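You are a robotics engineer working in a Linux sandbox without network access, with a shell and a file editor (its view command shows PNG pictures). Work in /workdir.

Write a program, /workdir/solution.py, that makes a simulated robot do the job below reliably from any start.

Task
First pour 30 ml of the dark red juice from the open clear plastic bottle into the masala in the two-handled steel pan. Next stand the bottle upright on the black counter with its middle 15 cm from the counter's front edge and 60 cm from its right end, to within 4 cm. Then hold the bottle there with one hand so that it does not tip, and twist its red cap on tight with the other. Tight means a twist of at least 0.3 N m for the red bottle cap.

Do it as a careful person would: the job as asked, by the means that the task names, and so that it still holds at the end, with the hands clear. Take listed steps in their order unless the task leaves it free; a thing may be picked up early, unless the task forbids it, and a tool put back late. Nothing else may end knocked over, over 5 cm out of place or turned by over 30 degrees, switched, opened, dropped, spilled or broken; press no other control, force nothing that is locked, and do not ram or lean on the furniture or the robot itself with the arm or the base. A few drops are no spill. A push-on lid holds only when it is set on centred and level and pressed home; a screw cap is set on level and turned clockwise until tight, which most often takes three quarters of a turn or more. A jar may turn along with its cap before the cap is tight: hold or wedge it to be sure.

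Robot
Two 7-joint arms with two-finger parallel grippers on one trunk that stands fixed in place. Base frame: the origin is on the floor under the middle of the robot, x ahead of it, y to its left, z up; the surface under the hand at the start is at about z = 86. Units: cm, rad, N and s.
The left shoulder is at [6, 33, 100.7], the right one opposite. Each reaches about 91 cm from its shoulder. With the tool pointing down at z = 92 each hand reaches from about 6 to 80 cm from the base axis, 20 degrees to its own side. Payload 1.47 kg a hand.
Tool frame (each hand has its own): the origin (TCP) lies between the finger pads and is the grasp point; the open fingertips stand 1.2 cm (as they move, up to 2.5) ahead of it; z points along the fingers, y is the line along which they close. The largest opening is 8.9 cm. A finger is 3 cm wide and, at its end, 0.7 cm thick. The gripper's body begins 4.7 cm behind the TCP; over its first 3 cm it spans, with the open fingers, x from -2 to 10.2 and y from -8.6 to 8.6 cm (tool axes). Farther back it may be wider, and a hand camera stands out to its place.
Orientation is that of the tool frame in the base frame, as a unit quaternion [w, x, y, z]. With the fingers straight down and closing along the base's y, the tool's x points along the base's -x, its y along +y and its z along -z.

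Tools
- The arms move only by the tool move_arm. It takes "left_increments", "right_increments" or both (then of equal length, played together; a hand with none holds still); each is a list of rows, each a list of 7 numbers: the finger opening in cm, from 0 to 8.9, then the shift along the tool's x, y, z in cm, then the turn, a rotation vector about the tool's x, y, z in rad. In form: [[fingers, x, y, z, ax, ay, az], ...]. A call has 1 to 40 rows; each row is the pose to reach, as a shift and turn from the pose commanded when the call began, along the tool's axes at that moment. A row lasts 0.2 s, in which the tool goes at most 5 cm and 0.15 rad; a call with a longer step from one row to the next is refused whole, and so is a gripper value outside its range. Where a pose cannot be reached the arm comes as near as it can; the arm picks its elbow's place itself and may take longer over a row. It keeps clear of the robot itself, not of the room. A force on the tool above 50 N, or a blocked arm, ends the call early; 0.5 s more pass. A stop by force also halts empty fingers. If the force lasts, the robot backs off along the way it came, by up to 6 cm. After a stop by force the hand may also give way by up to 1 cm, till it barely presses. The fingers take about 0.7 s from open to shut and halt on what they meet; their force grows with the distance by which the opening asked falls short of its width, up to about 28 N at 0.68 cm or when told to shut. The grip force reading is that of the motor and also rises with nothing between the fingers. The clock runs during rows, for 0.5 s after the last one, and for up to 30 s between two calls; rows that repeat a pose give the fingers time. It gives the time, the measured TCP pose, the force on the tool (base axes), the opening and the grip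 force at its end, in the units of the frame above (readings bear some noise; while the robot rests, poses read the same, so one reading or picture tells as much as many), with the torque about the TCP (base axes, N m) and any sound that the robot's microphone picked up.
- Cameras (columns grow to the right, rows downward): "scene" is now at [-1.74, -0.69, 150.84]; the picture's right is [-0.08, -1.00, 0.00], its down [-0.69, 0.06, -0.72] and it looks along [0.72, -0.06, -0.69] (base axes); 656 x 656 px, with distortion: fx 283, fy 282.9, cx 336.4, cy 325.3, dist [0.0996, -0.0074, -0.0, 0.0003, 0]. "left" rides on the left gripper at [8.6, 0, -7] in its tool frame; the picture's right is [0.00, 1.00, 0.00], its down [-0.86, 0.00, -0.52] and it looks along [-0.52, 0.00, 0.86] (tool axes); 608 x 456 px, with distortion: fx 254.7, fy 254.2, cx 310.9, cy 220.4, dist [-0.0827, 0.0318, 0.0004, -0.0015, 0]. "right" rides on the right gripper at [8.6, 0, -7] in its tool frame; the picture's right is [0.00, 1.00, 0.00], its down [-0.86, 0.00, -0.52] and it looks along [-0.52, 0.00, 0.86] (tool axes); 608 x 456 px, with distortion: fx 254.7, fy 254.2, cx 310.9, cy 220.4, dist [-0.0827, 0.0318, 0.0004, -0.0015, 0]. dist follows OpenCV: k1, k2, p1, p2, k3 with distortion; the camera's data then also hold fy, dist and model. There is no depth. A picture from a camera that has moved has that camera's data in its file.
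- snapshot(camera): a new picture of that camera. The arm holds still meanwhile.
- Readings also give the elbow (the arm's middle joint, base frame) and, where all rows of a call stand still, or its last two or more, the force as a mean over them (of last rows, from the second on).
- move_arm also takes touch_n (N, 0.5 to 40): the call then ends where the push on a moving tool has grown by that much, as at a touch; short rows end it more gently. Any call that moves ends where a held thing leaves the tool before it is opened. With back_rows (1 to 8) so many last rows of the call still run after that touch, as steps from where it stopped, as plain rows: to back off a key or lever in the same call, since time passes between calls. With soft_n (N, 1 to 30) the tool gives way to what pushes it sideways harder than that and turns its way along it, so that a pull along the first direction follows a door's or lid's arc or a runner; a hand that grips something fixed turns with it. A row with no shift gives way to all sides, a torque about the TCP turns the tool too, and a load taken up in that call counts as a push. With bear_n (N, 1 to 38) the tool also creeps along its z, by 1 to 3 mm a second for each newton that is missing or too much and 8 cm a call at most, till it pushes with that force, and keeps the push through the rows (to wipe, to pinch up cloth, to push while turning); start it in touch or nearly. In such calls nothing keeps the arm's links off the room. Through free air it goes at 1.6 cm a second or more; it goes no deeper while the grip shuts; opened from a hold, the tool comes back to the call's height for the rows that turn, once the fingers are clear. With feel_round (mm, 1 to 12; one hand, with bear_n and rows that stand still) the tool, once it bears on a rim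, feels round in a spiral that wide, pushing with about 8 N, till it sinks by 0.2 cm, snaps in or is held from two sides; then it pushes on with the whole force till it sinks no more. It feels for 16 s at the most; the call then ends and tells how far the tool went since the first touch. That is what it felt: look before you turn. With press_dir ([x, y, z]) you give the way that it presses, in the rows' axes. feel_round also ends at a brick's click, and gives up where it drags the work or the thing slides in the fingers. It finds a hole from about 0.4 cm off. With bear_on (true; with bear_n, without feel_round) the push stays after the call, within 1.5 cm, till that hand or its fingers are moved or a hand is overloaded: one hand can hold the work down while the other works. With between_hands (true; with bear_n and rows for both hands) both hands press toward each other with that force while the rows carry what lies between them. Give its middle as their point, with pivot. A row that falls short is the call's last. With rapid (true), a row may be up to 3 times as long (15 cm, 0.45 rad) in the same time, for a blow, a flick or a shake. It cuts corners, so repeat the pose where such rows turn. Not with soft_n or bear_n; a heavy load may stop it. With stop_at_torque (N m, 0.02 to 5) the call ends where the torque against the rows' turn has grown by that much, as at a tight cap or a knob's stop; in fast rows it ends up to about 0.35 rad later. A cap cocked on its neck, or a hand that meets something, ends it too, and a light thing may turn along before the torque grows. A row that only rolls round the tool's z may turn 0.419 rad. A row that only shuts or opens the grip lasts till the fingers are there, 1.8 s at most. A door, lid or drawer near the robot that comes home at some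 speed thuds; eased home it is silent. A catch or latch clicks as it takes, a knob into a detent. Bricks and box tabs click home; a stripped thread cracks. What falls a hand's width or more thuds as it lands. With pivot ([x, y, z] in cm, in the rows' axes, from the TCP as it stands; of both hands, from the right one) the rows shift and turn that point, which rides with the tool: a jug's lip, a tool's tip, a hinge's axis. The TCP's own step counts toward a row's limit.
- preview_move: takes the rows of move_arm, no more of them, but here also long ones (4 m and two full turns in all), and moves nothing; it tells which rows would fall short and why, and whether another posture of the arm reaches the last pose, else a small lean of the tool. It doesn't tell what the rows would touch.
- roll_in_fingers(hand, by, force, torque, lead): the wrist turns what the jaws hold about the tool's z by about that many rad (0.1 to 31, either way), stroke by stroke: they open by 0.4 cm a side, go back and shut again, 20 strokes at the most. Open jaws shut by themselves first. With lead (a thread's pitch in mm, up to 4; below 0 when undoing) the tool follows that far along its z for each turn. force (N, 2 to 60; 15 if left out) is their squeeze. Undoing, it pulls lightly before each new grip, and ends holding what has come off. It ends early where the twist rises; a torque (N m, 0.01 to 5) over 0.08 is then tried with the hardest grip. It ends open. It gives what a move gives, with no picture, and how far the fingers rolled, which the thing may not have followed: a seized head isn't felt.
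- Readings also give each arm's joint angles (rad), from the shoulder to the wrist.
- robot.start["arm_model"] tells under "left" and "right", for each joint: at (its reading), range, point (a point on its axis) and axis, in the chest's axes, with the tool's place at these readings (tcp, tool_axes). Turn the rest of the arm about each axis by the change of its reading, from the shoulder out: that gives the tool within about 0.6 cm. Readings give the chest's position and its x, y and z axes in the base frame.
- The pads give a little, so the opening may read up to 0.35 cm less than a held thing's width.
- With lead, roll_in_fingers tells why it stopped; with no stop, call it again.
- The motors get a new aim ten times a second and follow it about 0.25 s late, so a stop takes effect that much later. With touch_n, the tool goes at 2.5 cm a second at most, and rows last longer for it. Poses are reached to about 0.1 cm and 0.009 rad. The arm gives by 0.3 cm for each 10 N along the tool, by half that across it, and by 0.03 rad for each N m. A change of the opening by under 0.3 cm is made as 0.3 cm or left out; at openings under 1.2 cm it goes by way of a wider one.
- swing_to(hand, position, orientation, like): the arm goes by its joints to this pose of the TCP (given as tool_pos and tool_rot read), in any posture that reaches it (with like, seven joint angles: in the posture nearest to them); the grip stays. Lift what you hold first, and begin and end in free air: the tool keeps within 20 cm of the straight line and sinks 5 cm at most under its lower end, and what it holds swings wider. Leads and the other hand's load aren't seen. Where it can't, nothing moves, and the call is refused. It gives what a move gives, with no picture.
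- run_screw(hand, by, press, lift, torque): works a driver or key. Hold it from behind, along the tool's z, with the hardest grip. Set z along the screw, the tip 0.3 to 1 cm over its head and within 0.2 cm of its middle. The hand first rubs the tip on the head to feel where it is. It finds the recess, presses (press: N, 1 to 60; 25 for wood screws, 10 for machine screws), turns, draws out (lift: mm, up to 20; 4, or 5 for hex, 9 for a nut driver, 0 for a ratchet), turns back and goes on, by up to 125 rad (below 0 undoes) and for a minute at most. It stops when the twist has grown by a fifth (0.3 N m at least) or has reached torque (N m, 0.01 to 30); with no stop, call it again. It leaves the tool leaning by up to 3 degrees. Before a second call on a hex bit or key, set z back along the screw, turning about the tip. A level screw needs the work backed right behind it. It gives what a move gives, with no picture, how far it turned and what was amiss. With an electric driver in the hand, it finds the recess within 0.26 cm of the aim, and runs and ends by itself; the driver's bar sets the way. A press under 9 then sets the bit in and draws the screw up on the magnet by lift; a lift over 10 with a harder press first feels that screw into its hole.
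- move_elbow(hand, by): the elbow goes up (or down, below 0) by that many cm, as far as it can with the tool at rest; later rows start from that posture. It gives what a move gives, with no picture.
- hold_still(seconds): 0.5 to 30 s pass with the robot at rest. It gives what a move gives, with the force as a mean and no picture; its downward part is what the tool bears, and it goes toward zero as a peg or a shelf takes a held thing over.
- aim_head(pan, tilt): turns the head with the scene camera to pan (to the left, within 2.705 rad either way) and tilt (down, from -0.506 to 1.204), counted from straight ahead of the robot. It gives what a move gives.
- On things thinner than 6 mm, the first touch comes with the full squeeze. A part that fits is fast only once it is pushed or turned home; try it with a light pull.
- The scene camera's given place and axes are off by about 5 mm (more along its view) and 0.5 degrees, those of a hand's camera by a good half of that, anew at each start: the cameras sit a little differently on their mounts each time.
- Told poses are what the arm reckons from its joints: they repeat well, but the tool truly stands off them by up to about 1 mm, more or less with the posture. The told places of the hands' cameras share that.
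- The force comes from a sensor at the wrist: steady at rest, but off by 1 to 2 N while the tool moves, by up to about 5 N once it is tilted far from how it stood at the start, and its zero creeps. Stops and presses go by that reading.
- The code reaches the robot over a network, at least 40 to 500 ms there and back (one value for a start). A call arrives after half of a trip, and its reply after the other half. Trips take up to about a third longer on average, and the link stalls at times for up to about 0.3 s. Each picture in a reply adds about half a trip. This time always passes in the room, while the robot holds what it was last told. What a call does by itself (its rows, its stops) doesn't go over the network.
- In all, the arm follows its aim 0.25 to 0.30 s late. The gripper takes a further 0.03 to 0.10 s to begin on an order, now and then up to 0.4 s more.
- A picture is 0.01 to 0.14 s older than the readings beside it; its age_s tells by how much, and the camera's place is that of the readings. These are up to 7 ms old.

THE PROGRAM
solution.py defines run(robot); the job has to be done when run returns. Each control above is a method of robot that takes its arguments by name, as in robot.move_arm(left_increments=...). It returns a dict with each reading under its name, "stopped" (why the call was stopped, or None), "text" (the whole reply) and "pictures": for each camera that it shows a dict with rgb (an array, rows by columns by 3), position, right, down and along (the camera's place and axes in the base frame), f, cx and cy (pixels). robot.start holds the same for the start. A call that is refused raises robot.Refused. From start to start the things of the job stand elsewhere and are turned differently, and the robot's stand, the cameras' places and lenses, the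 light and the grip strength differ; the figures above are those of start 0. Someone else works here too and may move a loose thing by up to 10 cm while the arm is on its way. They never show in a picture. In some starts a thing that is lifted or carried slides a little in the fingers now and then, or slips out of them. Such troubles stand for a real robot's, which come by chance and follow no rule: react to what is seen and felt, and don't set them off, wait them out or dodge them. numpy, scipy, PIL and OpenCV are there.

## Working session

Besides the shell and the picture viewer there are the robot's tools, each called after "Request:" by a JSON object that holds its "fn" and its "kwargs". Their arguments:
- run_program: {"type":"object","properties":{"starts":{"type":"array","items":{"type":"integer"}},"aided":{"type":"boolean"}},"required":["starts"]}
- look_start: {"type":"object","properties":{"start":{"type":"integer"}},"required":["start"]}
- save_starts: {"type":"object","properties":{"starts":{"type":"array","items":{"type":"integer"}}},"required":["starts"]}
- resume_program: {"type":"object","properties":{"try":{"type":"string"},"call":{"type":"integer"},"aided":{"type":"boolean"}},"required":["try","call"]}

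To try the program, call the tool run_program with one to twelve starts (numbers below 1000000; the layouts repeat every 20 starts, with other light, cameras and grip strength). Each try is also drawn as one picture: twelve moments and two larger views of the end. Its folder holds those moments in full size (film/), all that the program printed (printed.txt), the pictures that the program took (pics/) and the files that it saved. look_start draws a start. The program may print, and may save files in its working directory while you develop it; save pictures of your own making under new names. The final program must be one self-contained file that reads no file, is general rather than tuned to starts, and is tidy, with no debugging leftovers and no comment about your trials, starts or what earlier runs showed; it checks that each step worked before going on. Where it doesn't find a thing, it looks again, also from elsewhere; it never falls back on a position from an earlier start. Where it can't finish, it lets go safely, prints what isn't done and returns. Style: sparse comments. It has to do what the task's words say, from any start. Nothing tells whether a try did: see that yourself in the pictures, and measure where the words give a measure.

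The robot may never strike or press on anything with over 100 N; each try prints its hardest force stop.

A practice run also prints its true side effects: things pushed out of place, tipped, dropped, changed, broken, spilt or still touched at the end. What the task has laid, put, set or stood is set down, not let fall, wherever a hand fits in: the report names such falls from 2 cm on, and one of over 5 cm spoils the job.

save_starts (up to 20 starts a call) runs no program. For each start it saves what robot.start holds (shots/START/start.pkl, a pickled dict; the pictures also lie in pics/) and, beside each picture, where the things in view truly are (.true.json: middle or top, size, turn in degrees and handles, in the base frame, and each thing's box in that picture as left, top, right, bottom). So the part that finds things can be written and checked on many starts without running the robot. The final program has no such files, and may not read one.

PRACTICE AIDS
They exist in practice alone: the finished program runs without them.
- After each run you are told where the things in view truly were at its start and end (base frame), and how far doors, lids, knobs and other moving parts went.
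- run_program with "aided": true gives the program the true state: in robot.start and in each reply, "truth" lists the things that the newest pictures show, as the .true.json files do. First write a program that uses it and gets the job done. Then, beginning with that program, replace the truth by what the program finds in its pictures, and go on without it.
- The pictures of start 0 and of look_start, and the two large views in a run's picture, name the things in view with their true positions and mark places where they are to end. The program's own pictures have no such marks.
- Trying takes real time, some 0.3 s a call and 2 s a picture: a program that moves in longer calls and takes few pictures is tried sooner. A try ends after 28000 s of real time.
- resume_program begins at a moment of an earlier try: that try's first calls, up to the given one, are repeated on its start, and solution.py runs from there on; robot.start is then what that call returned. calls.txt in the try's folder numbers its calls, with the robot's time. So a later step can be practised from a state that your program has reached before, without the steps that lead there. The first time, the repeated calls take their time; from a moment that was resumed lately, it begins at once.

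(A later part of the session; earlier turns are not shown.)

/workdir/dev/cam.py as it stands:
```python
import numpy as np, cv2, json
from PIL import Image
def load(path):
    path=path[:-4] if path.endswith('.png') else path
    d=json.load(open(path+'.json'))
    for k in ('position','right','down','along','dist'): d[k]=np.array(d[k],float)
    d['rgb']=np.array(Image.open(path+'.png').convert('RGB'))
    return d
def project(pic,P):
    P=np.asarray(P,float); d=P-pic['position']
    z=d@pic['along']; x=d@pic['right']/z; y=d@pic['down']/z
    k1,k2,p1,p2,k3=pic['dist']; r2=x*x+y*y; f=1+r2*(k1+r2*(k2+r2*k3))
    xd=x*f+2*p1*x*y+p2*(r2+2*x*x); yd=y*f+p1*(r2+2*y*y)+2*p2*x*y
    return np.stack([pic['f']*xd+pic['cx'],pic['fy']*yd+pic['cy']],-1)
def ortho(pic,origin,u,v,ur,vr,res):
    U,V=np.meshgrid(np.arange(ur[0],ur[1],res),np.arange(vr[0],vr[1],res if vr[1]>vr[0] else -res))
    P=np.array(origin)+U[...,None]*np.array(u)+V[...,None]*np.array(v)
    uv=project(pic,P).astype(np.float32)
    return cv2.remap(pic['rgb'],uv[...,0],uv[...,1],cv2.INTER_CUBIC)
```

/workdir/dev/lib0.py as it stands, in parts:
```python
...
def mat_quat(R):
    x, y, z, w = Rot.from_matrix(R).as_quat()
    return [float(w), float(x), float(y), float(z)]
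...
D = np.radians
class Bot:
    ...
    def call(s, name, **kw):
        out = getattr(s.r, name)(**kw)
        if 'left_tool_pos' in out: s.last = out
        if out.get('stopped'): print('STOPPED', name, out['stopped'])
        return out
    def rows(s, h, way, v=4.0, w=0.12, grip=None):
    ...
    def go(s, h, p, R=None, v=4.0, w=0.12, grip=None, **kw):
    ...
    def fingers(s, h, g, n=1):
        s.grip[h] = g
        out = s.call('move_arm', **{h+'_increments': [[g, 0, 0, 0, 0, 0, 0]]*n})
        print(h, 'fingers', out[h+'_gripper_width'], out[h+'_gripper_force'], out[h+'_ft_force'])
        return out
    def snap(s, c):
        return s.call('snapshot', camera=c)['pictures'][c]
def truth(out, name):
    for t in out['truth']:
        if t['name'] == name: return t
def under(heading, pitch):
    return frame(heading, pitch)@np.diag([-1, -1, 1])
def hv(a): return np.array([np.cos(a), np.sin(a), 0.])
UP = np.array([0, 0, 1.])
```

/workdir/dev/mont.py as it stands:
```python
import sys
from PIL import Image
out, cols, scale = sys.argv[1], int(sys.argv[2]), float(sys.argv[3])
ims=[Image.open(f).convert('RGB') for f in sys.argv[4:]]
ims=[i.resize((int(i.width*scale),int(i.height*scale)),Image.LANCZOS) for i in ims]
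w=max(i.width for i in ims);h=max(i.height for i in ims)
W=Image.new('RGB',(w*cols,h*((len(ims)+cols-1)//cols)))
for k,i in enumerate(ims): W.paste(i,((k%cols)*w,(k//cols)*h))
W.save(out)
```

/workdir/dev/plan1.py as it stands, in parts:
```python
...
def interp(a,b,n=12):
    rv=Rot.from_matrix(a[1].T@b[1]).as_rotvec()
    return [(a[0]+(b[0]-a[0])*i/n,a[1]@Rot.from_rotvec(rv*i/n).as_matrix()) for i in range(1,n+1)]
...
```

View /tmp/a.png

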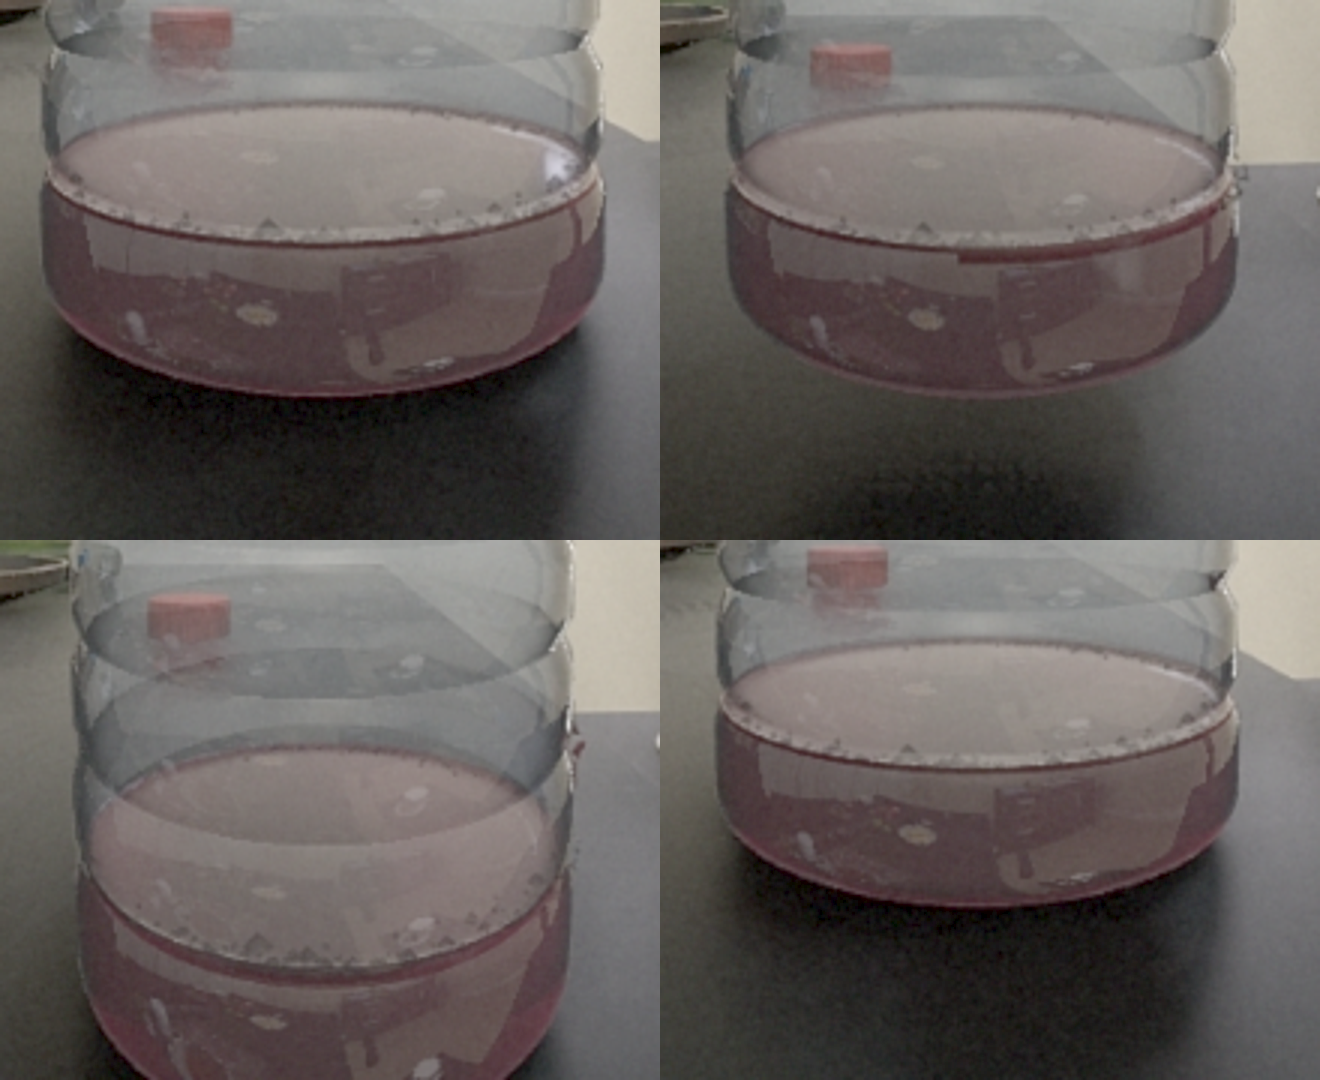

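```bash
cd /workdir/dev; cat > e3.py <<'E'
def run(robot):
    b = Bot(robot)
    def weigh(tag, s=2):
        o = b.call('hold_still', seconds=s)
        print(tag, o['time'], o['left_mean force'], o['left_gripper_width'], o['left_gripper_force'])
    def look(tag):
        o = b.call('snapshot', camera='left'); t = truth(o, 'clear bottle')
        print('LOOK', tag, t and (t['centre'], t['tilt']), o['left_tool_pos'], o['left_tool_rot'])
        return t
    B = np.array(truth(robot.start, 'clear bottle')['centre']); B[2] = 86
    P = np.array(truth(robot.start, 'kadai pan')['centre'])
    goal = np.array([P[0]-28.4, P[1]-24, 86])
    b.go('right', [45, -25, 118], under(D(20), D(80)))
    hd = D(-80); R = under(hd, D(25)); h = hv(hd)
    G = B + 9*UP - 0.3*h
    o = b.call('swing_to', hand='left', position=list(G - 10*h + 16*UP), orientation=mat_quat(R), like=[0,-0.29,0.07,2.69,1.33,1.22,0.8])
    b.go('left', G - 10*h + 1*UP, R)
    t = look('pre')
    B = np.array(t['centre']); B[2] = 86; G = B + 9*UP - 0.3*h
    b.go('left', G - 10*h + 1*UP, R)
    b.go('left', G, R, v=2)
    look('open')
    b.fingers('left', 0, 3)
    look('shut')
    b.go('left', G + 3*UP, R, v=1)
    look('lifted')
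    b.go('left', G + 14*UP, R)
    hp = D(-45); Rp = under(hp, D(25)); m = hv(hp + np.pi/2)
    lip_t = Rp.T@(7.3*UP + 1.5*m + 0.3*hv(hp))
    L = np.array([P[0], P[1], 103.]) - 1.0*m
    def pose(th):
        Q = Rot.from_rotvec(-hv(hp)*D(th)).as_matrix()@Rp
        z = max(0, (80-th)/80)*14
        return L + z*UP - Q@lip_t, Q
    gp = np.array([goal[0], goal[1]+10, 86+9+4]); gR = under(D(-70), D(25))
    def gauge(tag):
        b.go('left', gp+[0,0,10], gR); b.go('left', gp, gR); weigh('gauge'); look(tag); b.go('left', gp+[0,0,10], gR)
    gauge('g0')
    for th in (90, 92, 94, 96, 98, 101, 104):
        b.go('left', *pose(0))
        b.call('move_arm', left_increments=b.rows('left', [pose(t) for t in (20, 40, 60, 80)]))
        b.go('left', *pose(th-4), w=0.05)
        weigh('before')
        b.go('left', *pose(th), w=0.02)
        for i in range(4): weigh(f'th {th}', 0.5)
        look(f'th{th}')
        b.call('move_arm', left_increments=b.rows('left', [pose(t) for t in (80, 60, 40, 20, 0)]))
        gauge(f'g{th}')
    t = look('x')
    # put down
    R = under(D(-65), D(25)); h = hv(D(-65)); G = goal + 9*UP - 0.3*h
    b.go('left', G + 10*UP, R); b.go('left', G + 4*UP, R)
    b.go('left', G - 1*UP, R, v=0.3, touch_n=3)
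    b.fingers('left', 8.9, 3)
    b.go('left', G, R)
    look('down')
    b.fingers('left', 0, 3)
    t = look('held')
    Rr = under(D(20), D(90))
    o = b.call('snapshot', camera='right')
    C = np.array(truth(o, 'red bottle cap')['centre'])
    b.go('right', [C[0], C[1], 100], Rr, grip=6.5)
    o = b.call('snapshot', camera='right')
    C = np.array(truth(o, 'red bottle cap')['centre'])
    b.go('right', [C[0], C[1], 88.7], Rr, v=2)
    b.snap('right')
    b.fingers('right', 0, 3)
    b.go('right', [C[0], C[1], 110], Rr)
    o = b.call('snapshot', camera='right'); print(truth(o, 'red bottle cap'), o['right_tool_pos'])
    M = np.array(t['centre'])
    b.go('right', [M[0], M[1], 110], Rr)
    b.snap('right'); b.snap('scene')
    b.go('right', [M[0], M[1], 106], Rr)
    o = b.go('right', [M[0], M[1], 102.5], Rr, v=0.2, touch_n=4)
    print(o['text'])
    o = b.call('snapshot', camera='right'); print(truth(o, 'red bottle cap'), o['right_tool_pos'])
    o = b.call('roll_in_fingers', hand='right', by=12, force=30, torque=0.4, lead=3)
    print(o['text'])
    o = b.call('snapshot', camera='right'); print(truth(o, 'red bottle cap'), truth(o, 'clear bottle'))
    b.grip['right'] = 7
    b.fingers('right', 7)
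    b.go('right', [M[0], M[1], 115])
    b.fingers('left', 8.9, 3)
    b.go('left', G - 10*h + 1*UP, R)
    b.snap('left')
E
cat lib0.py e3.py > ../solution.py
```

```text
(no output)
```

Request:
{"fn": "run_program", "kwargs": {"starts": [0], "aided": true}}

```text
start 0: the program crashed; ended at 9 s after 4 calls; force stops 0; side effects: none; picture: runs/004_start0/film.png
truly, at the start (base frame, cm): clear bottle middle [36.8, 10.9, 94.1], turned -131.0 degrees; kadai pan middle [72.4, 21.0, 90.8], turned -90.0 degrees; granite counter top [43.0, 20.0, 86.0], turned -90.0 degrees; red bottle cap middle [43.0, -17.0, 86.9], turned -90.0 degrees; cumin cup middle [61.3, 0.0, 88.5], turned -90.0 degrees; garam masala cup middle [63.5, -5.8, 88.5], turned -90.0 degrees; spice box lid middle [62.6, -25.1, 87.4], turned -90.0 degrees; chilli cup middle [67.4, -0.9, 88.5], turned -90.0 degrees; round spice box middle [67.4, -0.9, 89.0], turned -90.0 degrees; mustard cup middle [65.2, 4.9, 88.5], turned -90.0 degrees; black pepper cup middle [69.6, -6.7, 88.4], turned -90.0 degrees
truly, at the end (base frame, cm): clear bottle middle [36.8, 10.9, 94.1], turned -131.0 degrees; kadai pan middle [72.4, 21.0, 90.8], turned -90.0 degrees; granite counter top [43.0, 20.0, 86.0], turned -90.0 degrees; red bottle cap middle [43.0, -17.0, 86.9], turned -90.0 degrees; cumin cup middle [61.3, 0.0, 88.5], turned -90.0 degrees; mustard cup middle [65.2, 4.9, 88.5], turned -90.0 degrees; spice box lid middle [62.6, -25.1, 87.4], turned -90.0 degrees; cucumber middle [61.6, -43.7, 87.7], turned -83.0 degrees; garam masala cup middle [63.5, -5.8, 88.5], turned -90.0 degrees; chilli cup middle [67.4, -0.9, 88.5], turned -90.0 degrees; round spice box middle [67.4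, -0.9, 89.0], turned -90.0 degrees; coriander cup middle [71.3, 3.9, 88.5], turned -90.0 degrees; black pepper cup middle [69.6, -6.7, 88.4], turned -90.0 degrees; fish head middle [70.7, 45.5, 87.7]; yellow bottle cap middle [87.3, -22.0, 105.7], turned -15.0 degrees; garlic clove middle [73.9, -37.8, 86.4], turned 20.0 degrees
right t 1.7 at [ 45.   -24.91 117.91] err 0.13 0.009 J [0.951, -0.438, -0.546, 1.824, -0.234, 1.524, -3.077] elb [3.41, -41.38, 129.09] F [-0.2, 0.4, -0.2] []
left t 8.7 at [35.04 20.95 95.99] err 0.1 0.008 J [-0.333, -0.476, 0.0, 2.812, 1.15, 1.388, 0.812] elb [-2.3, 30.09, 129.09] F [0.5, -0.4, 0.3] []
Traceback (most recent call last):
  File "solution.py", line 80, in run
    t = look('pre')
  File "solution.py", line 70, in look
    print('LOOK', tag, t and (t['centre'], t['tilt']), o['left_tool_pos'], o['left_tool_rot'])
                                                       ~^^^^^^^^^^^^^^^^^
KeyError: 'left_tool_pos'
```

```bash
cd /workdir/dev; sed -i "s/o\['left_tool_pos'\], o\['left_tool_rot'\]/b.last['left_tool_pos'], b.last['left_tool_rot']/; s/o\['right_tool_pos'\]/b.last['right_tool_pos']/; s/under(D(20), D(80))/under(D(-20), D(80))/; s/under(D(20), D(90))/under(D(-20), D(90))/" e3.py; cat lib0.py e3.py > ../solution.py
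```

```text
(no output)
```

Request:
{"fn": "run_program", "kwargs": {"starts": [0], "aided": true}}

```text
start 0: the program ran to its end; ended at 322 s after 159 calls; force stops 0; side effects: none; picture: runs/005_start0/film.png
truly, at the start (base frame, cm): clear bottle middle [36.8, 10.9, 94.1], turned -131.0 degrees; kadai pan middle [72.4, 21.0, 90.8], turned -90.0 degrees; granite counter top [43.0, 20.0, 86.0], turned -90.0 degrees; red bottle cap middle [43.0, -17.0, 86.9], turned -90.0 degrees; cumin cup middle [61.3, 0.0, 88.5], turned -90.0 degrees; garam masala cup middle [63.5, -5.8, 88.5], turned -90.0 degrees; spice box lid middle [62.6, -25.1, 87.4], turned -90.0 degrees; chilli cup middle [67.4, -0.9, 88.5], turned -90.0 degrees; round spice box middle [67.4, -0.9, 89.0], turned -90.0 degrees; mustard cup middle [65.2, 4.9, 88.5], turned -90.0 degrees; black pepper cup middle [69.6, -6.7, 88.4], turned -90.0 degrees
truly, at the end (base frame, cm): clear bottle middle [43.7, -2.4, 94.1], turned -110.0 degrees; kadai pan middle [72.4, 21.0, 90.8], turned -90.0 degrees; granite counter top [43.0, 20.0, 86.0], turned -90.0 degrees; red bottle cap middle [43.7, -2.4, 101.8], turned -84.0 degrees; cumin cup middle [61.3, 0.0, 88.5], turned -90.0 degrees; mustard cup middle [65.2, 4.9, 88.5], turned -90.0 degrees; garam masala cup middle [63.5, -5.8, 88.5], turned -90.0 degrees; chilli cup middle [67.4, -0.9, 88.5], turned -90.0 degrees; round spice box middle [67.4, -0.9, 89.0], turned -90.0 degrees; coriander cup middle [71.3, 3.9, 88.5], turned -90.0 degrees; black pepper cup middle [69.6, -6.7, 88.4], turned -90.0 degrees; turmeric cup middle [73.5, -1.9, 88.5], turned -90.0 degrees; spice spoon middle [73.7, -3.1, 90.7], turned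 -110.0 degrees; spice box lid middle [62.6, -25.1, 87.4], turned -90.0 degrees; blue work mat middle [78.4, 26.7, 86.1], turned -90.0 degrees
19]
right_tool_pos: [43.79, -2.43, 103.96]
right_tool_rot: [-0.002, 0.173, 0.985, 0.001]
right_ft_force: [-0.7, -0.1, 0.7]
right_torque: [-0.05, -0.1, 0.03]
right_gripper_width: 3.92
right_gripper_force: 27.7
right_joint angles: [0.944, 0.024, -0.269, 1.805, 0.01, 1.314, -2.121]
right_elbow: [10.49, -29.19, 129.89]
right joints allow a turn about the tool's z of: [5.061, -0.873]
chest position: [0.01, -0.01, 100.69]
chest axes: [[1.0, 0.0, 0.0], [0.0, 1.0, 0.0], [0.0, 0.0, 1.0]]
head pan, tilt: [-0.08, 0.763]
stopped in row 13 (right hand): the force on the tool changed by as much as was asked; the commanded pose now lies on the row's line, as far along as the tool got
{'name': 'red bottle cap', 'centre': [43.7, -2.4, 102.2], 'size': [4.0, 4.0, 1.8], 'yaw': -90.0, 'tilt': 0, 'foot_top_z': [101.2, 103.1]} [43.79, -2.43, 103.96]
STOPPED roll_in_fingers the twist at the wrist rose to the torque asked for
time: 313.9
left_tool_pos: [43.88, -2.69, 95.03]
left_tool_rot: [0.45, 0.453, 0.714, -0.287]
left_ft_force: [0.6, -0.3, 0.6]
left_mean force: [0.27, -0.46, 0.58]
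left_torque: [0.1, 0.03, -0.03]
left_gripper_width: 5.83
left_gripper_force: 25.6
left_joint angles: [-0.216, -0.138, 0.866, 2.478, 2.171, 0.6, 0.759]
left_elbow: [6.19, 28.89, 130.19]
right_tool_pos: [43.62, -2.37, 103.62]
right_tool_rot: [0.001, 0.936, 0.352, -0.002]
right_ft_force: [-0.6, 0.1, 0.1]
right_mean force: [-0.47, 0.16, 0.07]
right_torque: [-0.02, -0.09, 0.01]
right_gripper_width: 5.83
right_gripper_force: 0.1
right_joint angles: [0.719, 0.024, -0.037, 1.812, 0.002, 1.311, -0.037]
right_elbow: [10.6, -29.19, 129.91]
chest position: [0.01, -0.01, 100.69]
chest axes: [[1.0, 0.0, 0.0], [0.0, 1.0, 0.0], [0.0, 0.0, 1.0]]
head pan, tilt: [-0.08, 0.763]
fingers rolled: 6.091
strokes: 4
stopped: the twist at the wrist rose to the torque asked for
{'name': 'red bottle cap', 'centre': [43.7, -2.4, 101.8], 'size': [4.0, 4.0, 1.8], 'yaw': -84.0, 'tilt': 0, 'foot_top_z': [100.9, 102.7]} {'name': 'clear bottle', 'centre': [43.7, -2.4, 94.2], 'size': [7.2, 7.2, 16.3], 'yaw': -110.0, 'tilt': 0, 'foot_top_z': [86.0, 102.3]}
right fingers 6.97 0.1 [1.2, -1.8, -1.0]
right t 317.4 at [ 43.81  -2.33 115.02] err 0.07 0.005 J [0.705, 0.08, -0.026, 1.417, 0.002, 1.648, -0.038] elb [11.89, -28.19, 129.49] F [-0.6, 0.4, -0.2] []
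left fingers 8.83 0.1 [0.6, -0.6, 0.3]
left t 320.9 at [39.58  6.35 95.99] err 0.07 0.005 J [-0.162, -0.527, 0.602, 2.8, 1.97, 0.895, 0.948] elb [-4.4, 28.3, 128.2] F [0.4, -0.6, 0.2] []
```

```bash
cd /workdir/runs/005_start0; grep -E '^LOOK|^th|^before|^gauge|STOP|fingers |red bottle' printed.txt | cut -c1-150 | awk '/^th|^before/{printf "%s ", $(NF-2); next}{print}' ; grep -E '^right t' printed.txt | cut -c1-200; ls pics | grep png | tr '\n' ' '
```

```text
LOOK pre ([36.8, 10.9, 94.1], 0) [35.04, 21.03, 95.97] [0.413, 0.541, 0.646, -0.346]
LOOK open ([36.8, 10.9, 94.1], 0) [36.69, 11.15, 94.95] [0.409, 0.543, 0.646, -0.346]
left fingers 5.97 25.1 [-0.5, -0.4, 2.9]
LOOK shut ([36.8, 10.8, 94.2], 0) [36.71, 11.24, 95.04] [0.409, 0.543, 0.647, -0.345]
LOOK lifted ([36.8, 10.7, 97.0], 0) [36.68, 11.14, 97.94] [0.412, 0.543, 0.645, -0.346]
gauge 25.5 [0.42, -0.42, -0.5] 5.97 24.5
LOOK g0 ([44.2, 6.5, 98.1], 0) [43.99, 7.01, 98.98] [0.439, 0.483, 0.691, -0.311]
-0.31] -0.4] -0.44] -0.43] -0.43] LOOK th90 ([66.0, 14.3, 104.5], 90) [66.31, 15.32, 104.45] [0.123, -0.122, 0.697, -0.696]
gauge 56.5 [0.33, -0.57, -0.56] 5.89 23.3
LOOK g90 ([44.2, 6.7, 98.0], 8) [44.05, 7.08, 99.0] [0.441, 0.484, 0.691, -0.307]
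-0.52] -0.58] -0.59] -0.63] -0.61] LOOK th92 ([65.8, 14.4, 104.8], 92) [66.37, 15.44, 104.75] [-0.114, 0.132, -0.69, 0.703]
gauge 87.9 [0.29, -0.24, -0.72] 5.89 23.6
LOOK g92 ([44.2, 6.8, 98.0], 10) [44.05, 7.03, 99.03] [0.439, 0.484, 0.69, -0.311]
-0.38] -0.3] -0.31] -0.29] -0.3] LOOK th94 ([65.8, 14.4, 105.1], 94) [66.41, 15.41, 105.02] [-0.102, 0.144, -0.683, 0.709]
gauge 120.2 [0.36, -0.35, -0.5] 5.89 23.4
LOOK g94 ([44.1, 6.7, 97.9], 11) [44.0, 6.96, 99.01] [0.441, 0.483, 0.69, -0.31]
-0.29] -0.26] -0.27] -0.31] -0.31] LOOK th96 ([65.9, 14.5, 105.4], 96) [66.46, 15.5, 105.28] [-0.089, 0.153, -0.673, 0.718]
gauge 152.0 [0.6, -0.35, -0.61] 5.89 23.1
LOOK g96 ([44.1, 6.7, 97.9], 13) [44.03, 6.97, 99.03] [0.44, 0.484, 0.69, -0.308]
-0.21] -0.05] -0.01] 0.01] -0.01] LOOK th98 ([65.9, 14.5, 105.6], 98) [66.47, 15.53, 105.48] [-0.084, 0.163, -0.666, 0.723]
gauge 184.2 [0.53, -0.49, -0.34] 5.89 23.0
LOOK g98 ([44.2, 6.8, 97.9], 13) [44.05, 7.1, 99.04] [0.44, 0.484, 0.692, -0.306]
-0.16] -0.09] -0.02] 0.03] 0.06] LOOK th101 ([66.1, 14.7, 106.1], 101) [66.65, 15.66, 105.86] [-0.067, 0.178, -0.653, 0.733]
gauge 216.8 [0.56, -0.43, -0.16] 5.89 22.8
LOOK g101 ([44.1, 6.8, 98.0], 12) [43.96, 7.05, 99.05] [0.44, 0.485, 0.69, -0.308]
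0.1] 0.19] 0.24] 0.26] 0.29] LOOK th104 ([66.2, 14.8, 106.5], 104) [66.74, 15.73, 106.2] [-0.05, 0.192, -0.643, 0.74]
gauge 249.8 [0.74, -0.37, -0.05] 5.89 22.9
LOOK g104 ([44.1, 6.7, 97.9], 12) [44.0, 6.99, 98.98] [0.439, 0.484, 0.691, -0.309]
LOOK x ([43.9, 7.0, 108.1], 11) [43.99, 6.95, 109.01] [0.438, 0.484, 0.692, -0.307]
STOPPED move_arm stopped in row 14 (left hand): the force on the tool changed by as much as was asked; the commanded pose now lies on the row's line, 
left fingers 8.88 0.0 [0.6, -0.3, 1.1]
LOOK down ([43.8, -2.3, 94.1], 0) [43.85, -2.76, 94.96] [0.45, 0.453, 0.714, -0.288]
left fingers 5.83 25.3 [-0.1, 0.1, 3.1]
LOOK held ([43.8, -2.4, 94.1], 0) [43.88, -2.73, 95.04] [0.451, 0.453, 0.714, -0.287]
right fingers 3.92 27.6 [-0.8, -0.3, 0.1]
{'name': 'red bottle cap', 'centre': [42.9, -17.1, 108.2], 'size': [4.0, 4.0, 1.8], 'yaw': -91.0, 'tilt': 1, 'foot_top_z': [107.3, 109.1]} [42.92, -17
STOPPED move_arm stopped in row 13 (right hand): the force on the tool changed by as much as was asked; the commanded pose now lies on the row's line,
{'name': 'red bottle cap', 'centre': [43.7, -2.4, 102.2], 'size': [4.0, 4.0, 1.8], 'yaw': -90.0, 'tilt': 0, 'foot_top_z': [101.2, 103.1]} [43.79, -2.4
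STOPPED roll_in_fingers the twist at the wrist rose to the torque asked for
fingers rolled: 6.091
{'name': 'red bottle cap', 'centre': [43.7, -2.4, 101.8], 'size': [4.0, 4.0, 1.8], 'yaw': -84.0, 'tilt': 0, 'foot_top_z': [100.9, 102.7]} {'name': 'cl
right fingers 6.97 0.1 [1.2, -1.8, -1.0]
left fingers 8.83 0.1 [0.6, -0.6, 0.3]
right t 1.6 at [ 44.99 -24.96 117.96] err 0.06 0.008 J [0.824, -0.374, -0.419, 1.796, -0.264, 1.56, -2.382] elb [3.31, -38.98, 129.69] F [0.0, 0.1, -0.1] []
right t 269.0 at [ 42.97 -16.97  99.96] err 0.06 0.003 J [0.859, -0.265, -0.407, 2.199, -0.113, 1.19, -2.285] elb [5.6, -36.69, 130.21] F [-0.8, -0.2, 0.0] []
right t 271.8 at [ 43.03 -17.07  88.69] err 0.08 0.006 J [0.846, -0.119, -0.435, 2.405, -0.066, 0.848, -2.34] elb [8.5, -33.5, 130.39] F [-0.7, -0.2, 0.1] []
right t 276.5 at [ 42.92 -17.06 110.03] err 0.1 0.006 J [0.883, -0.283, -0.4, 1.927, -0.108, 1.471, -2.281] elb [5.29, -37.01, 130.23] F [-0.9, 0.0, -0.1] []
right t 278.9 at [ 43.86  -2.36 110.02] err 0.07 0.005 J [0.956, 0.038, -0.283, 1.616, 0.007, 1.487, -2.117] elb [10.69, -28.8, 129.81] F [-0.7, -0.3, 0.4] []
right t 281.5 at [ 43.77  -2.34 105.89] err 0.13 0.005 J [0.949, 0.024, -0.274, 1.751, 0.01, 1.368, -2.119] elb [10.51, -29.11, 129.9] F [-1.0, 0.0, -0.1] []
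right t 285.0 at [ 43.79  -2.43 103.96] err 1.46 0.005 J [0.944, 0.024, -0.269, 1.805, 0.01, 1.314, -2.121] elb [10.49, -29.19, 129.89] F [-0.7, -0.1, 0.7] []
right t 317.4 at [ 43.81  -2.33 115.02] err 0.07 0.005 J [0.705, 0.08, -0.026, 1.417, 0.002, 1.648, -0.038] elb [11.89, -28.19, 129.49] F [-0.6, 0.4, -0.2] []
000_left.png 000_right.png 000_scene.png 005_left.png 009_left.png 011_left.png 013_left.png 020_left.png 034_left.png 040_left.png 055_left.png 061_left.png 076_left.png 082_left.png 096_left.png 102_left.png 115_left.png 121_left.png 134_left.png 140_left.png 153_left.png 159_left.png 161_left.png 168_left.png 170_left.png 171_right.png 173_right.png 175_right.png 179_right.png 181_right.png 182_scene.png 185_right.png 188_right.png 193_left.png 
```

```bash
cd /workdir/runs/005_start0/pics; python3 - <<'E'
from PIL import Image
import numpy as np
fs=['009','020','040','061','082','102','121','140','159','168','034','153']
W=Image.new('RGB',(6*240,2*420))
for k,f in enumerate(fs):
    im=Image.open(f+'_left.png').crop((185,0,425,420)).rotate(180)
    a=(255*(np.array(im)/255.)**0.6).astype(np.uint8)
    W.paste(Image.fromarray(a),((k%6)*240,(k//6)*420))
W.save('/tmp/a.png')
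E
python3 /workdir/dev/mont.py /tmp/b.png 3 0.8 173_right.png 175_right.png 181_right.png 185_right.png 188_right.png 182_scene.png
```

```text
(no output)
```

View /tmp/a.png

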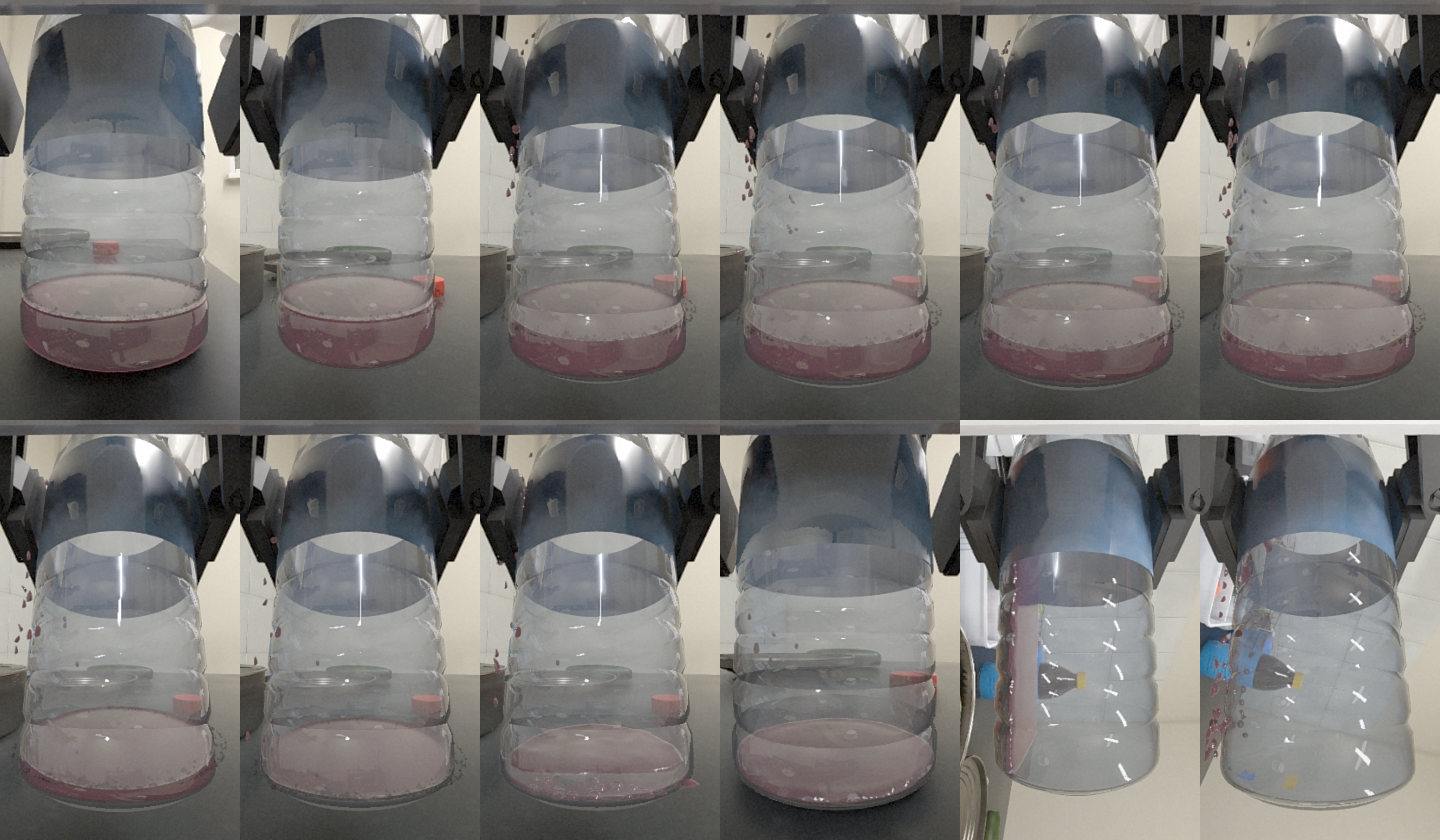

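View /tmp/b.png

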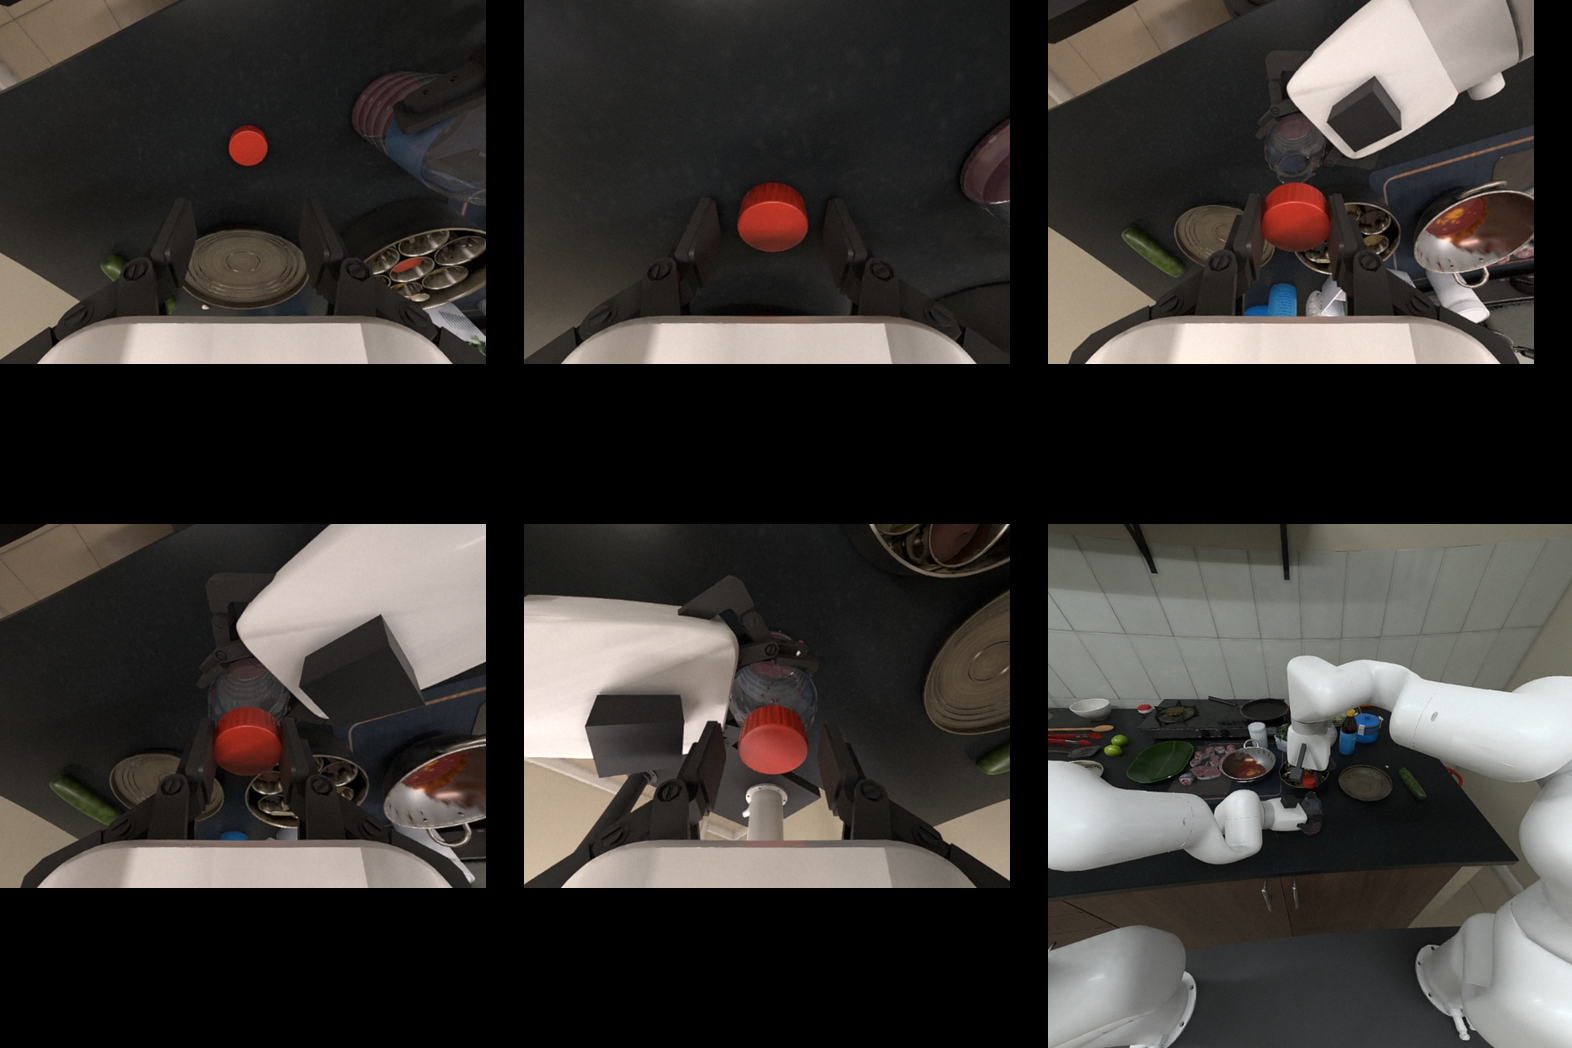

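```bash
cd /workdir/dev; python3 - <<'E'
from cam import *
import json
out=[]
for i in range(20):
    B=[t for t in json.load(open(f'../shots/{i}/pics/000_scene.true.json'))['things'] if t['name']=='clear bottle'][0]['centre']
    B=np.array([B[0],B[1],86.])
    p=load(f'../shots/{i}/pics/000_scene')
    d=B-p['position']; d[2]=0; d/=np.linalg.norm(d)
    im=ortho(p,B,np.array([d[1],-d[0],0]),[0,0,1],(-6,6),(22,-8),0.1)
    out.append((255*(im/255.)**0.6).astype(np.uint8))
Image.fromarray(np.vstack([np.hstack(out[:10]),np.hstack(out[10:])])).save('/tmp/a.png')
for i in range(20):
    a,b=load(f'../shots/{i}/pics/000_scene'),load(f'../shots/{i}/pics/000_left')
    print(i,a['f'],a['position'],b['f'],b['cx'],b['cy'],b['dist'],b['rgb'].shape,a['rgb'].shape)
E
```

```text
0 283.0 [ -1.74  -0.69 150.84] 254.7 310.9 220.4 [-0.0827  0.0318  0.0004 -0.0015  0.    ] (456, 608, 3) (656, 656, 3)
1 230.6 [ -2.56   0.71 149.59] 254.7 310.9 220.4 [-0.0827  0.0318  0.0004 -0.0015  0.    ] (456, 608, 3) (656, 656, 3)
2 288.3 [-2.4000e+00 -7.0000e-02  1.4977e+02] 254.7 310.9 220.4 [-0.0827  0.0318  0.0004 -0.0015  0.    ] (456, 608, 3) (656, 656, 3)
3 317.8 [ -2.59   1.65 149.74] 254.7 310.9 220.4 [-0.0827  0.0318  0.0004 -0.0015  0.    ] (456, 608, 3) (656, 656, 3)
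4 248.8 [ -1.59   1.46 151.31] 254.7 310.9 220.4 [-0.0827  0.0318  0.0004 -0.0015  0.    ] (456, 608, 3) (656, 656, 3)
5 302.2 [ -2.49   1.46 149.84] 254.7 310.9 220.4 [-0.0827  0.0318  0.0004 -0.0015  0.    ] (456, 608, 3) (656, 656, 3)
6 284.3 [ -2.55  -0.96 149.65] 254.7 310.9 220.4 [-0.0827  0.0318  0.0004 -0.0015  0.    ] (456, 608, 3) (656, 656, 3)
7 271.9 [-1.9700e+00  1.4000e-01  1.5039e+02] 254.7 310.9 220.4 [-0.0827  0.0318  0.0004 -0.0015  0.    ] (456, 608, 3) (656, 656, 3)
8 231.2 [ -2.25  -1.07 150.09] 254.7 310.9 220.4 [-0.0827  0.0318  0.0004 -0.0015  0.    ] (456, 608, 3) (656, 656, 3)
9 248.9 [ -1.35   0.31 150.79] 254.7 310.9 220.4 [-0.0827  0.0318  0.0004 -0.0015  0.    ] (456, 608, 3) (656, 656, 3)
10 250.5 [ -2.9    1.58 149.34] 254.7 310.9 220.4 [-0.0827  0.0318  0.0004 -0.0015  0.    ] (456, 608, 3) (656, 656, 3)
11 295.4 [ -1.87  -0.21 150.58] 254.7 310.9 220.4 [-0.0827  0.0318  0.0004 -0.0015  0.    ] (456, 608, 3) (656, 656, 3)
12 235.7 [ -2.58  -0.25 149.53] 254.7 310.9 220.4 [-0.0827  0.0318  0.0004 -0.0015  0.    ] (456, 608, 3) (656, 656, 3)
13 309.6 [-1.5200e+00  3.0000e-02  1.5121e+02] 254.7 310.9 220.4 [-0.0827  0.0318  0.0004 -0.0015  0.    ] (456, 608, 3) (656, 656, 3)
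14 272.3 [ -2.19   1.76 150.34] 254.7 310.9 220.4 [-0.0827  0.0318  0.0004 -0.0015  0.    ] (456, 608, 3) (656, 656, 3)
15 259.4 [ -2.56   1.46 149.72] 254.7 310.9 220.4 [-0.0827  0.0318  0.0004 -0.0015  0.    ] (456, 608, 3) (656, 656, 3)
16 257.6 [ -2.7    1.6  149.59] 254.7 310.9 220.4 [-0.0827  0.0318  0.0004 -0.0015  0.    ] (456, 608, 3) (656, 656, 3)
17 234.3 [-1.9900e+00 -2.0000e-02  1.5036e+02] 254.7 310.9 220.4 [-0.0827  0.0318  0.0004 -0.0015  0.    ] (456, 608, 3) (656, 656, 3)
18 263.4 [ -2.61   0.28 149.49] 254.7 310.9 220.4 [-0.0827  0.0318  0.0004 -0.0015  0.    ] (456, 608, 3) (656, 656, 3)
19 314.4 [ -2.53  -0.7  149.65] 254.7 310.9 220.4 [-0.0827  0.0318  0.0004 -0.0015  0.    ] (456, 608, 3) (656, 656, 3)
```

View /tmp/a.png

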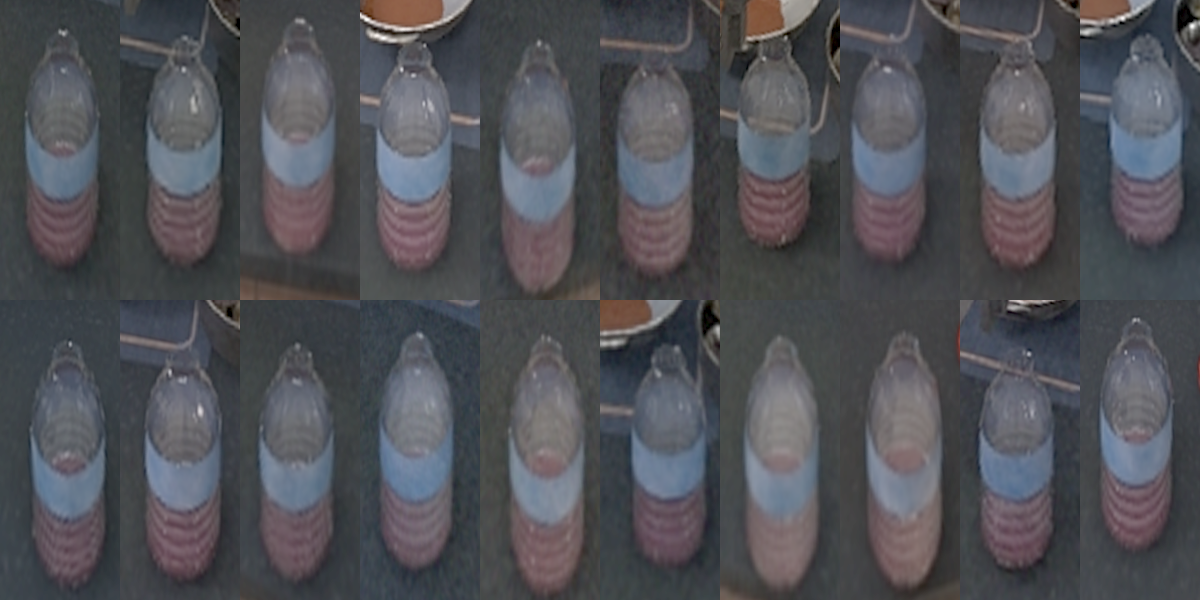

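```bash
cd /workdir/dev; cat > e4.py <<'E'
def run(robot):
    b = Bot(robot); LOG = []
    seed = int(abs(robot.start['left_tool_pos'][0]*100+robot.start['right_tool_pos'][1]*100)); rng = np.random.default_rng(seed)
    grip = [5.8, 0, 5.8, 6.1][seed % 4]
    print('GRIP', grip)
    def weigh(tag, s=1):
        o = b.call('hold_still', seconds=s)
        print('W', tag, o['time'], o['left_mean force'][2], o['left_gripper_width'], o['left_gripper_force'])
        LOG.append(dict(tag='w_'+tag, t=o['time'], fz=o['left_mean force'][2]))
    def look(tag, c='left', name='clear bottle'):
        o = b.call('snapshot', camera=c); t = truth(o, name)
        LOG.append(dict(tag=tag, cam=c, pic=o['pictures'][c], truth=o['truth'], left=b.pose('left'), right=b.pose('right'), t=b.last['time']))
        print('LOOK', tag, t and (t['centre'], t['tilt']), b.pose(c if c != 'scene' else 'left')[0])
        return t
    def go(h, way, **kw):
        rows = b.rows(h, way, kw.pop('v', 4.5), kw.pop('w', 0.14), kw.pop('grip', None))
        return b.call('move_arm', **{h+'_increments': rows}, **kw)
    try:
        go('right', [([42, -32, 120], under(D(0), D(108)))])
        b.call('swing_to', hand='left', position=[38, 34, 113], orientation=mat_quat(under(D(-90), D(25))), like=[0,-0.29,0.07,2.69,1.0,1.4,0.8])
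        b.call('aim_head', pan=0.0, tilt=0.8)
        t = look('survey', 'scene'); look('survey', 'right'); look('survey', 'left')
        T = LOG[0]['truth']; P = np.array([x for x in T if x['name'] == 'kadai pan'][0]['centre'])
        goal = np.array([P[0]-28.4, P[1]-24, 86]); spot = goal+[0, 13, 0]
        def foot(t): return np.array([t['centre'][0], t['centre'][1], 86.])
        B = foot(t)
        hd = D(np.interp(B[0], [36, 52], [-90, -55])); R = under(hd, D(25)); h = hv(hd)
        H = 8.7
        go('left', [(B + 26*UP - 16*h, R)]); B = foot(look('hover'))
        go('left', [(B + 11*UP - 14*h, R)]); B = foot(look('pre'))
        go('left', [(B + H*UP - 8*h, R)]); B = foot(look('near'))
        go('left', [(B + H*UP - 0.3*h, R)], v=2.5); look('level')
        go('right', [([56, -16, 122], Rot.from_rotvec([D(25), 0, 0]).as_matrix()@under(D(0), D(95)))])
        hp = D(-45); Rp = under(hp, D(25)); m = hv(hp + np.pi/2)
        lip_t = Rp.T@((16.3-H)*UP + 1.5*m + 0.3*hv(hp))
        L = np.array([P[0], P[1], 103.]) - 1.0*m
        def pose(th):
            Q = Rot.from_rotvec(-hv(hp)*D(th)).as_matrix()@Rp
            return L + max(0, (80-th)/80)*14*UP - Q@lip_t, Q
        def angle():
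            return np.degrees(np.arccos((b.pose('left')[1]@Rp.T@UP)[2]))
        th = 95+rng.uniform(0, 2.5)
        for k in range(3):
            weigh('open')
            b.fingers('left', grip, 2)
            p, R = b.pose('left')
            go('left', [(p+2*UP, R)], v=1); weigh('lift')
            if k == 0: look('lifted')
            go('left', [(p+12*UP, R), pose(0)])
            go('left', [pose(t) for t in (20, 40, 60, 80)])
            if k == 0: look('monitor', 'right'); look('tilted')
            go('left', [pose(88)], w=0.07)
            a0 = angle(); t0 = b.last['time']
            go('left', [pose(th)], w=0.05)
            a1 = angle(); t1 = b.last['time']
            hold = [0.5, 2, 5][rng.integers(3)]
            b.call('hold_still', seconds=hold)
            if k == 1: look('stream', 'right')
            o = go('left', [pose(t) for t in (80, 60, 40, 20, 0)])
            print('POUR', round(th, 2), round(a0, 2), round(a1, 2), t0, t1, hold, o['time'], o['left_joint angles'], o['left_elbow'])
            LOG.append(dict(tag='pour', th=th, a0=a0, a1=a1, t0=t0, t1=t1, hold=hold, t2=o['time'], extra=k == 1))
            th += rng.uniform(0.3, 2.0)
            S = spot if k < 2 else goal
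            R = under(D(-70), D(25)); h = hv(D(-70)); G = S + H*UP - 0.3*h
            go('left', [(G + 14*UP, R), (G + 3.5*UP, R)]); weigh('lift'); look('inhand')
            go('left', [(G - 0.8*UP, R)], v=0.4, touch_n=2.5)
            print('touch', b.pose('left')[0])
            b.fingers('left', 8.9, 2)
            go('left', [(G, R)]); look('level')
        weigh('open')
        go('left', [(G-8*h, R)], v=2.5); B = foot(look('near')); G = B + H*UP - 0.3*h
        go('left', [(G, R)], v=2.5)
        b.fingers('left', grip, 2); B = foot(look('held'))
        Rr = under(D(-65), D(90)); R2 = under(D(20), D(90))
        go('right', [([goal[0]-1, goal[1]-14, 112], Rr)], grip=6.5)
        C = np.array(look('cap_high', 'right', 'red bottle cap')['centre'])
        go('right', [([C[0], C[1], 96], Rr)])
        C = np.array(look('cap_low', 'right', 'red bottle cap')['centre'])
        go('right', [([C[0], C[1], 88.7], Rr)], v=2.5); look('cap_at', 'right', 'red bottle cap')
        b.fingers('right', 0, 2); look('cap_grip', 'right', 'red bottle cap')
        go('right', [([C[0], C[1], 110], Rr)]); look('cap_lift', 'right', 'red bottle cap')
        go('right', [([B[0], B[1], 109], Rr)]); look('neck1', 'right')
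        go('right', [([B[0], B[1], 109], under(D(20), D(90)))]); look('neck2', 'right')
        go('right', [(B + 4*hv(D(20))*-1 + 21*UP, under(D(20), D(75)))]); look('neck3', 'right'); look('neck', 'scene')
        print(b.last['right_joint angles'], b.last['left_joint angles'], b.last['left_elbow'])
    finally:
        pickle.dump(LOG, open('log.pkl', 'wb'))
E
cat lib0.py e4.py > ../solution.py
```

```text
(no output)
```

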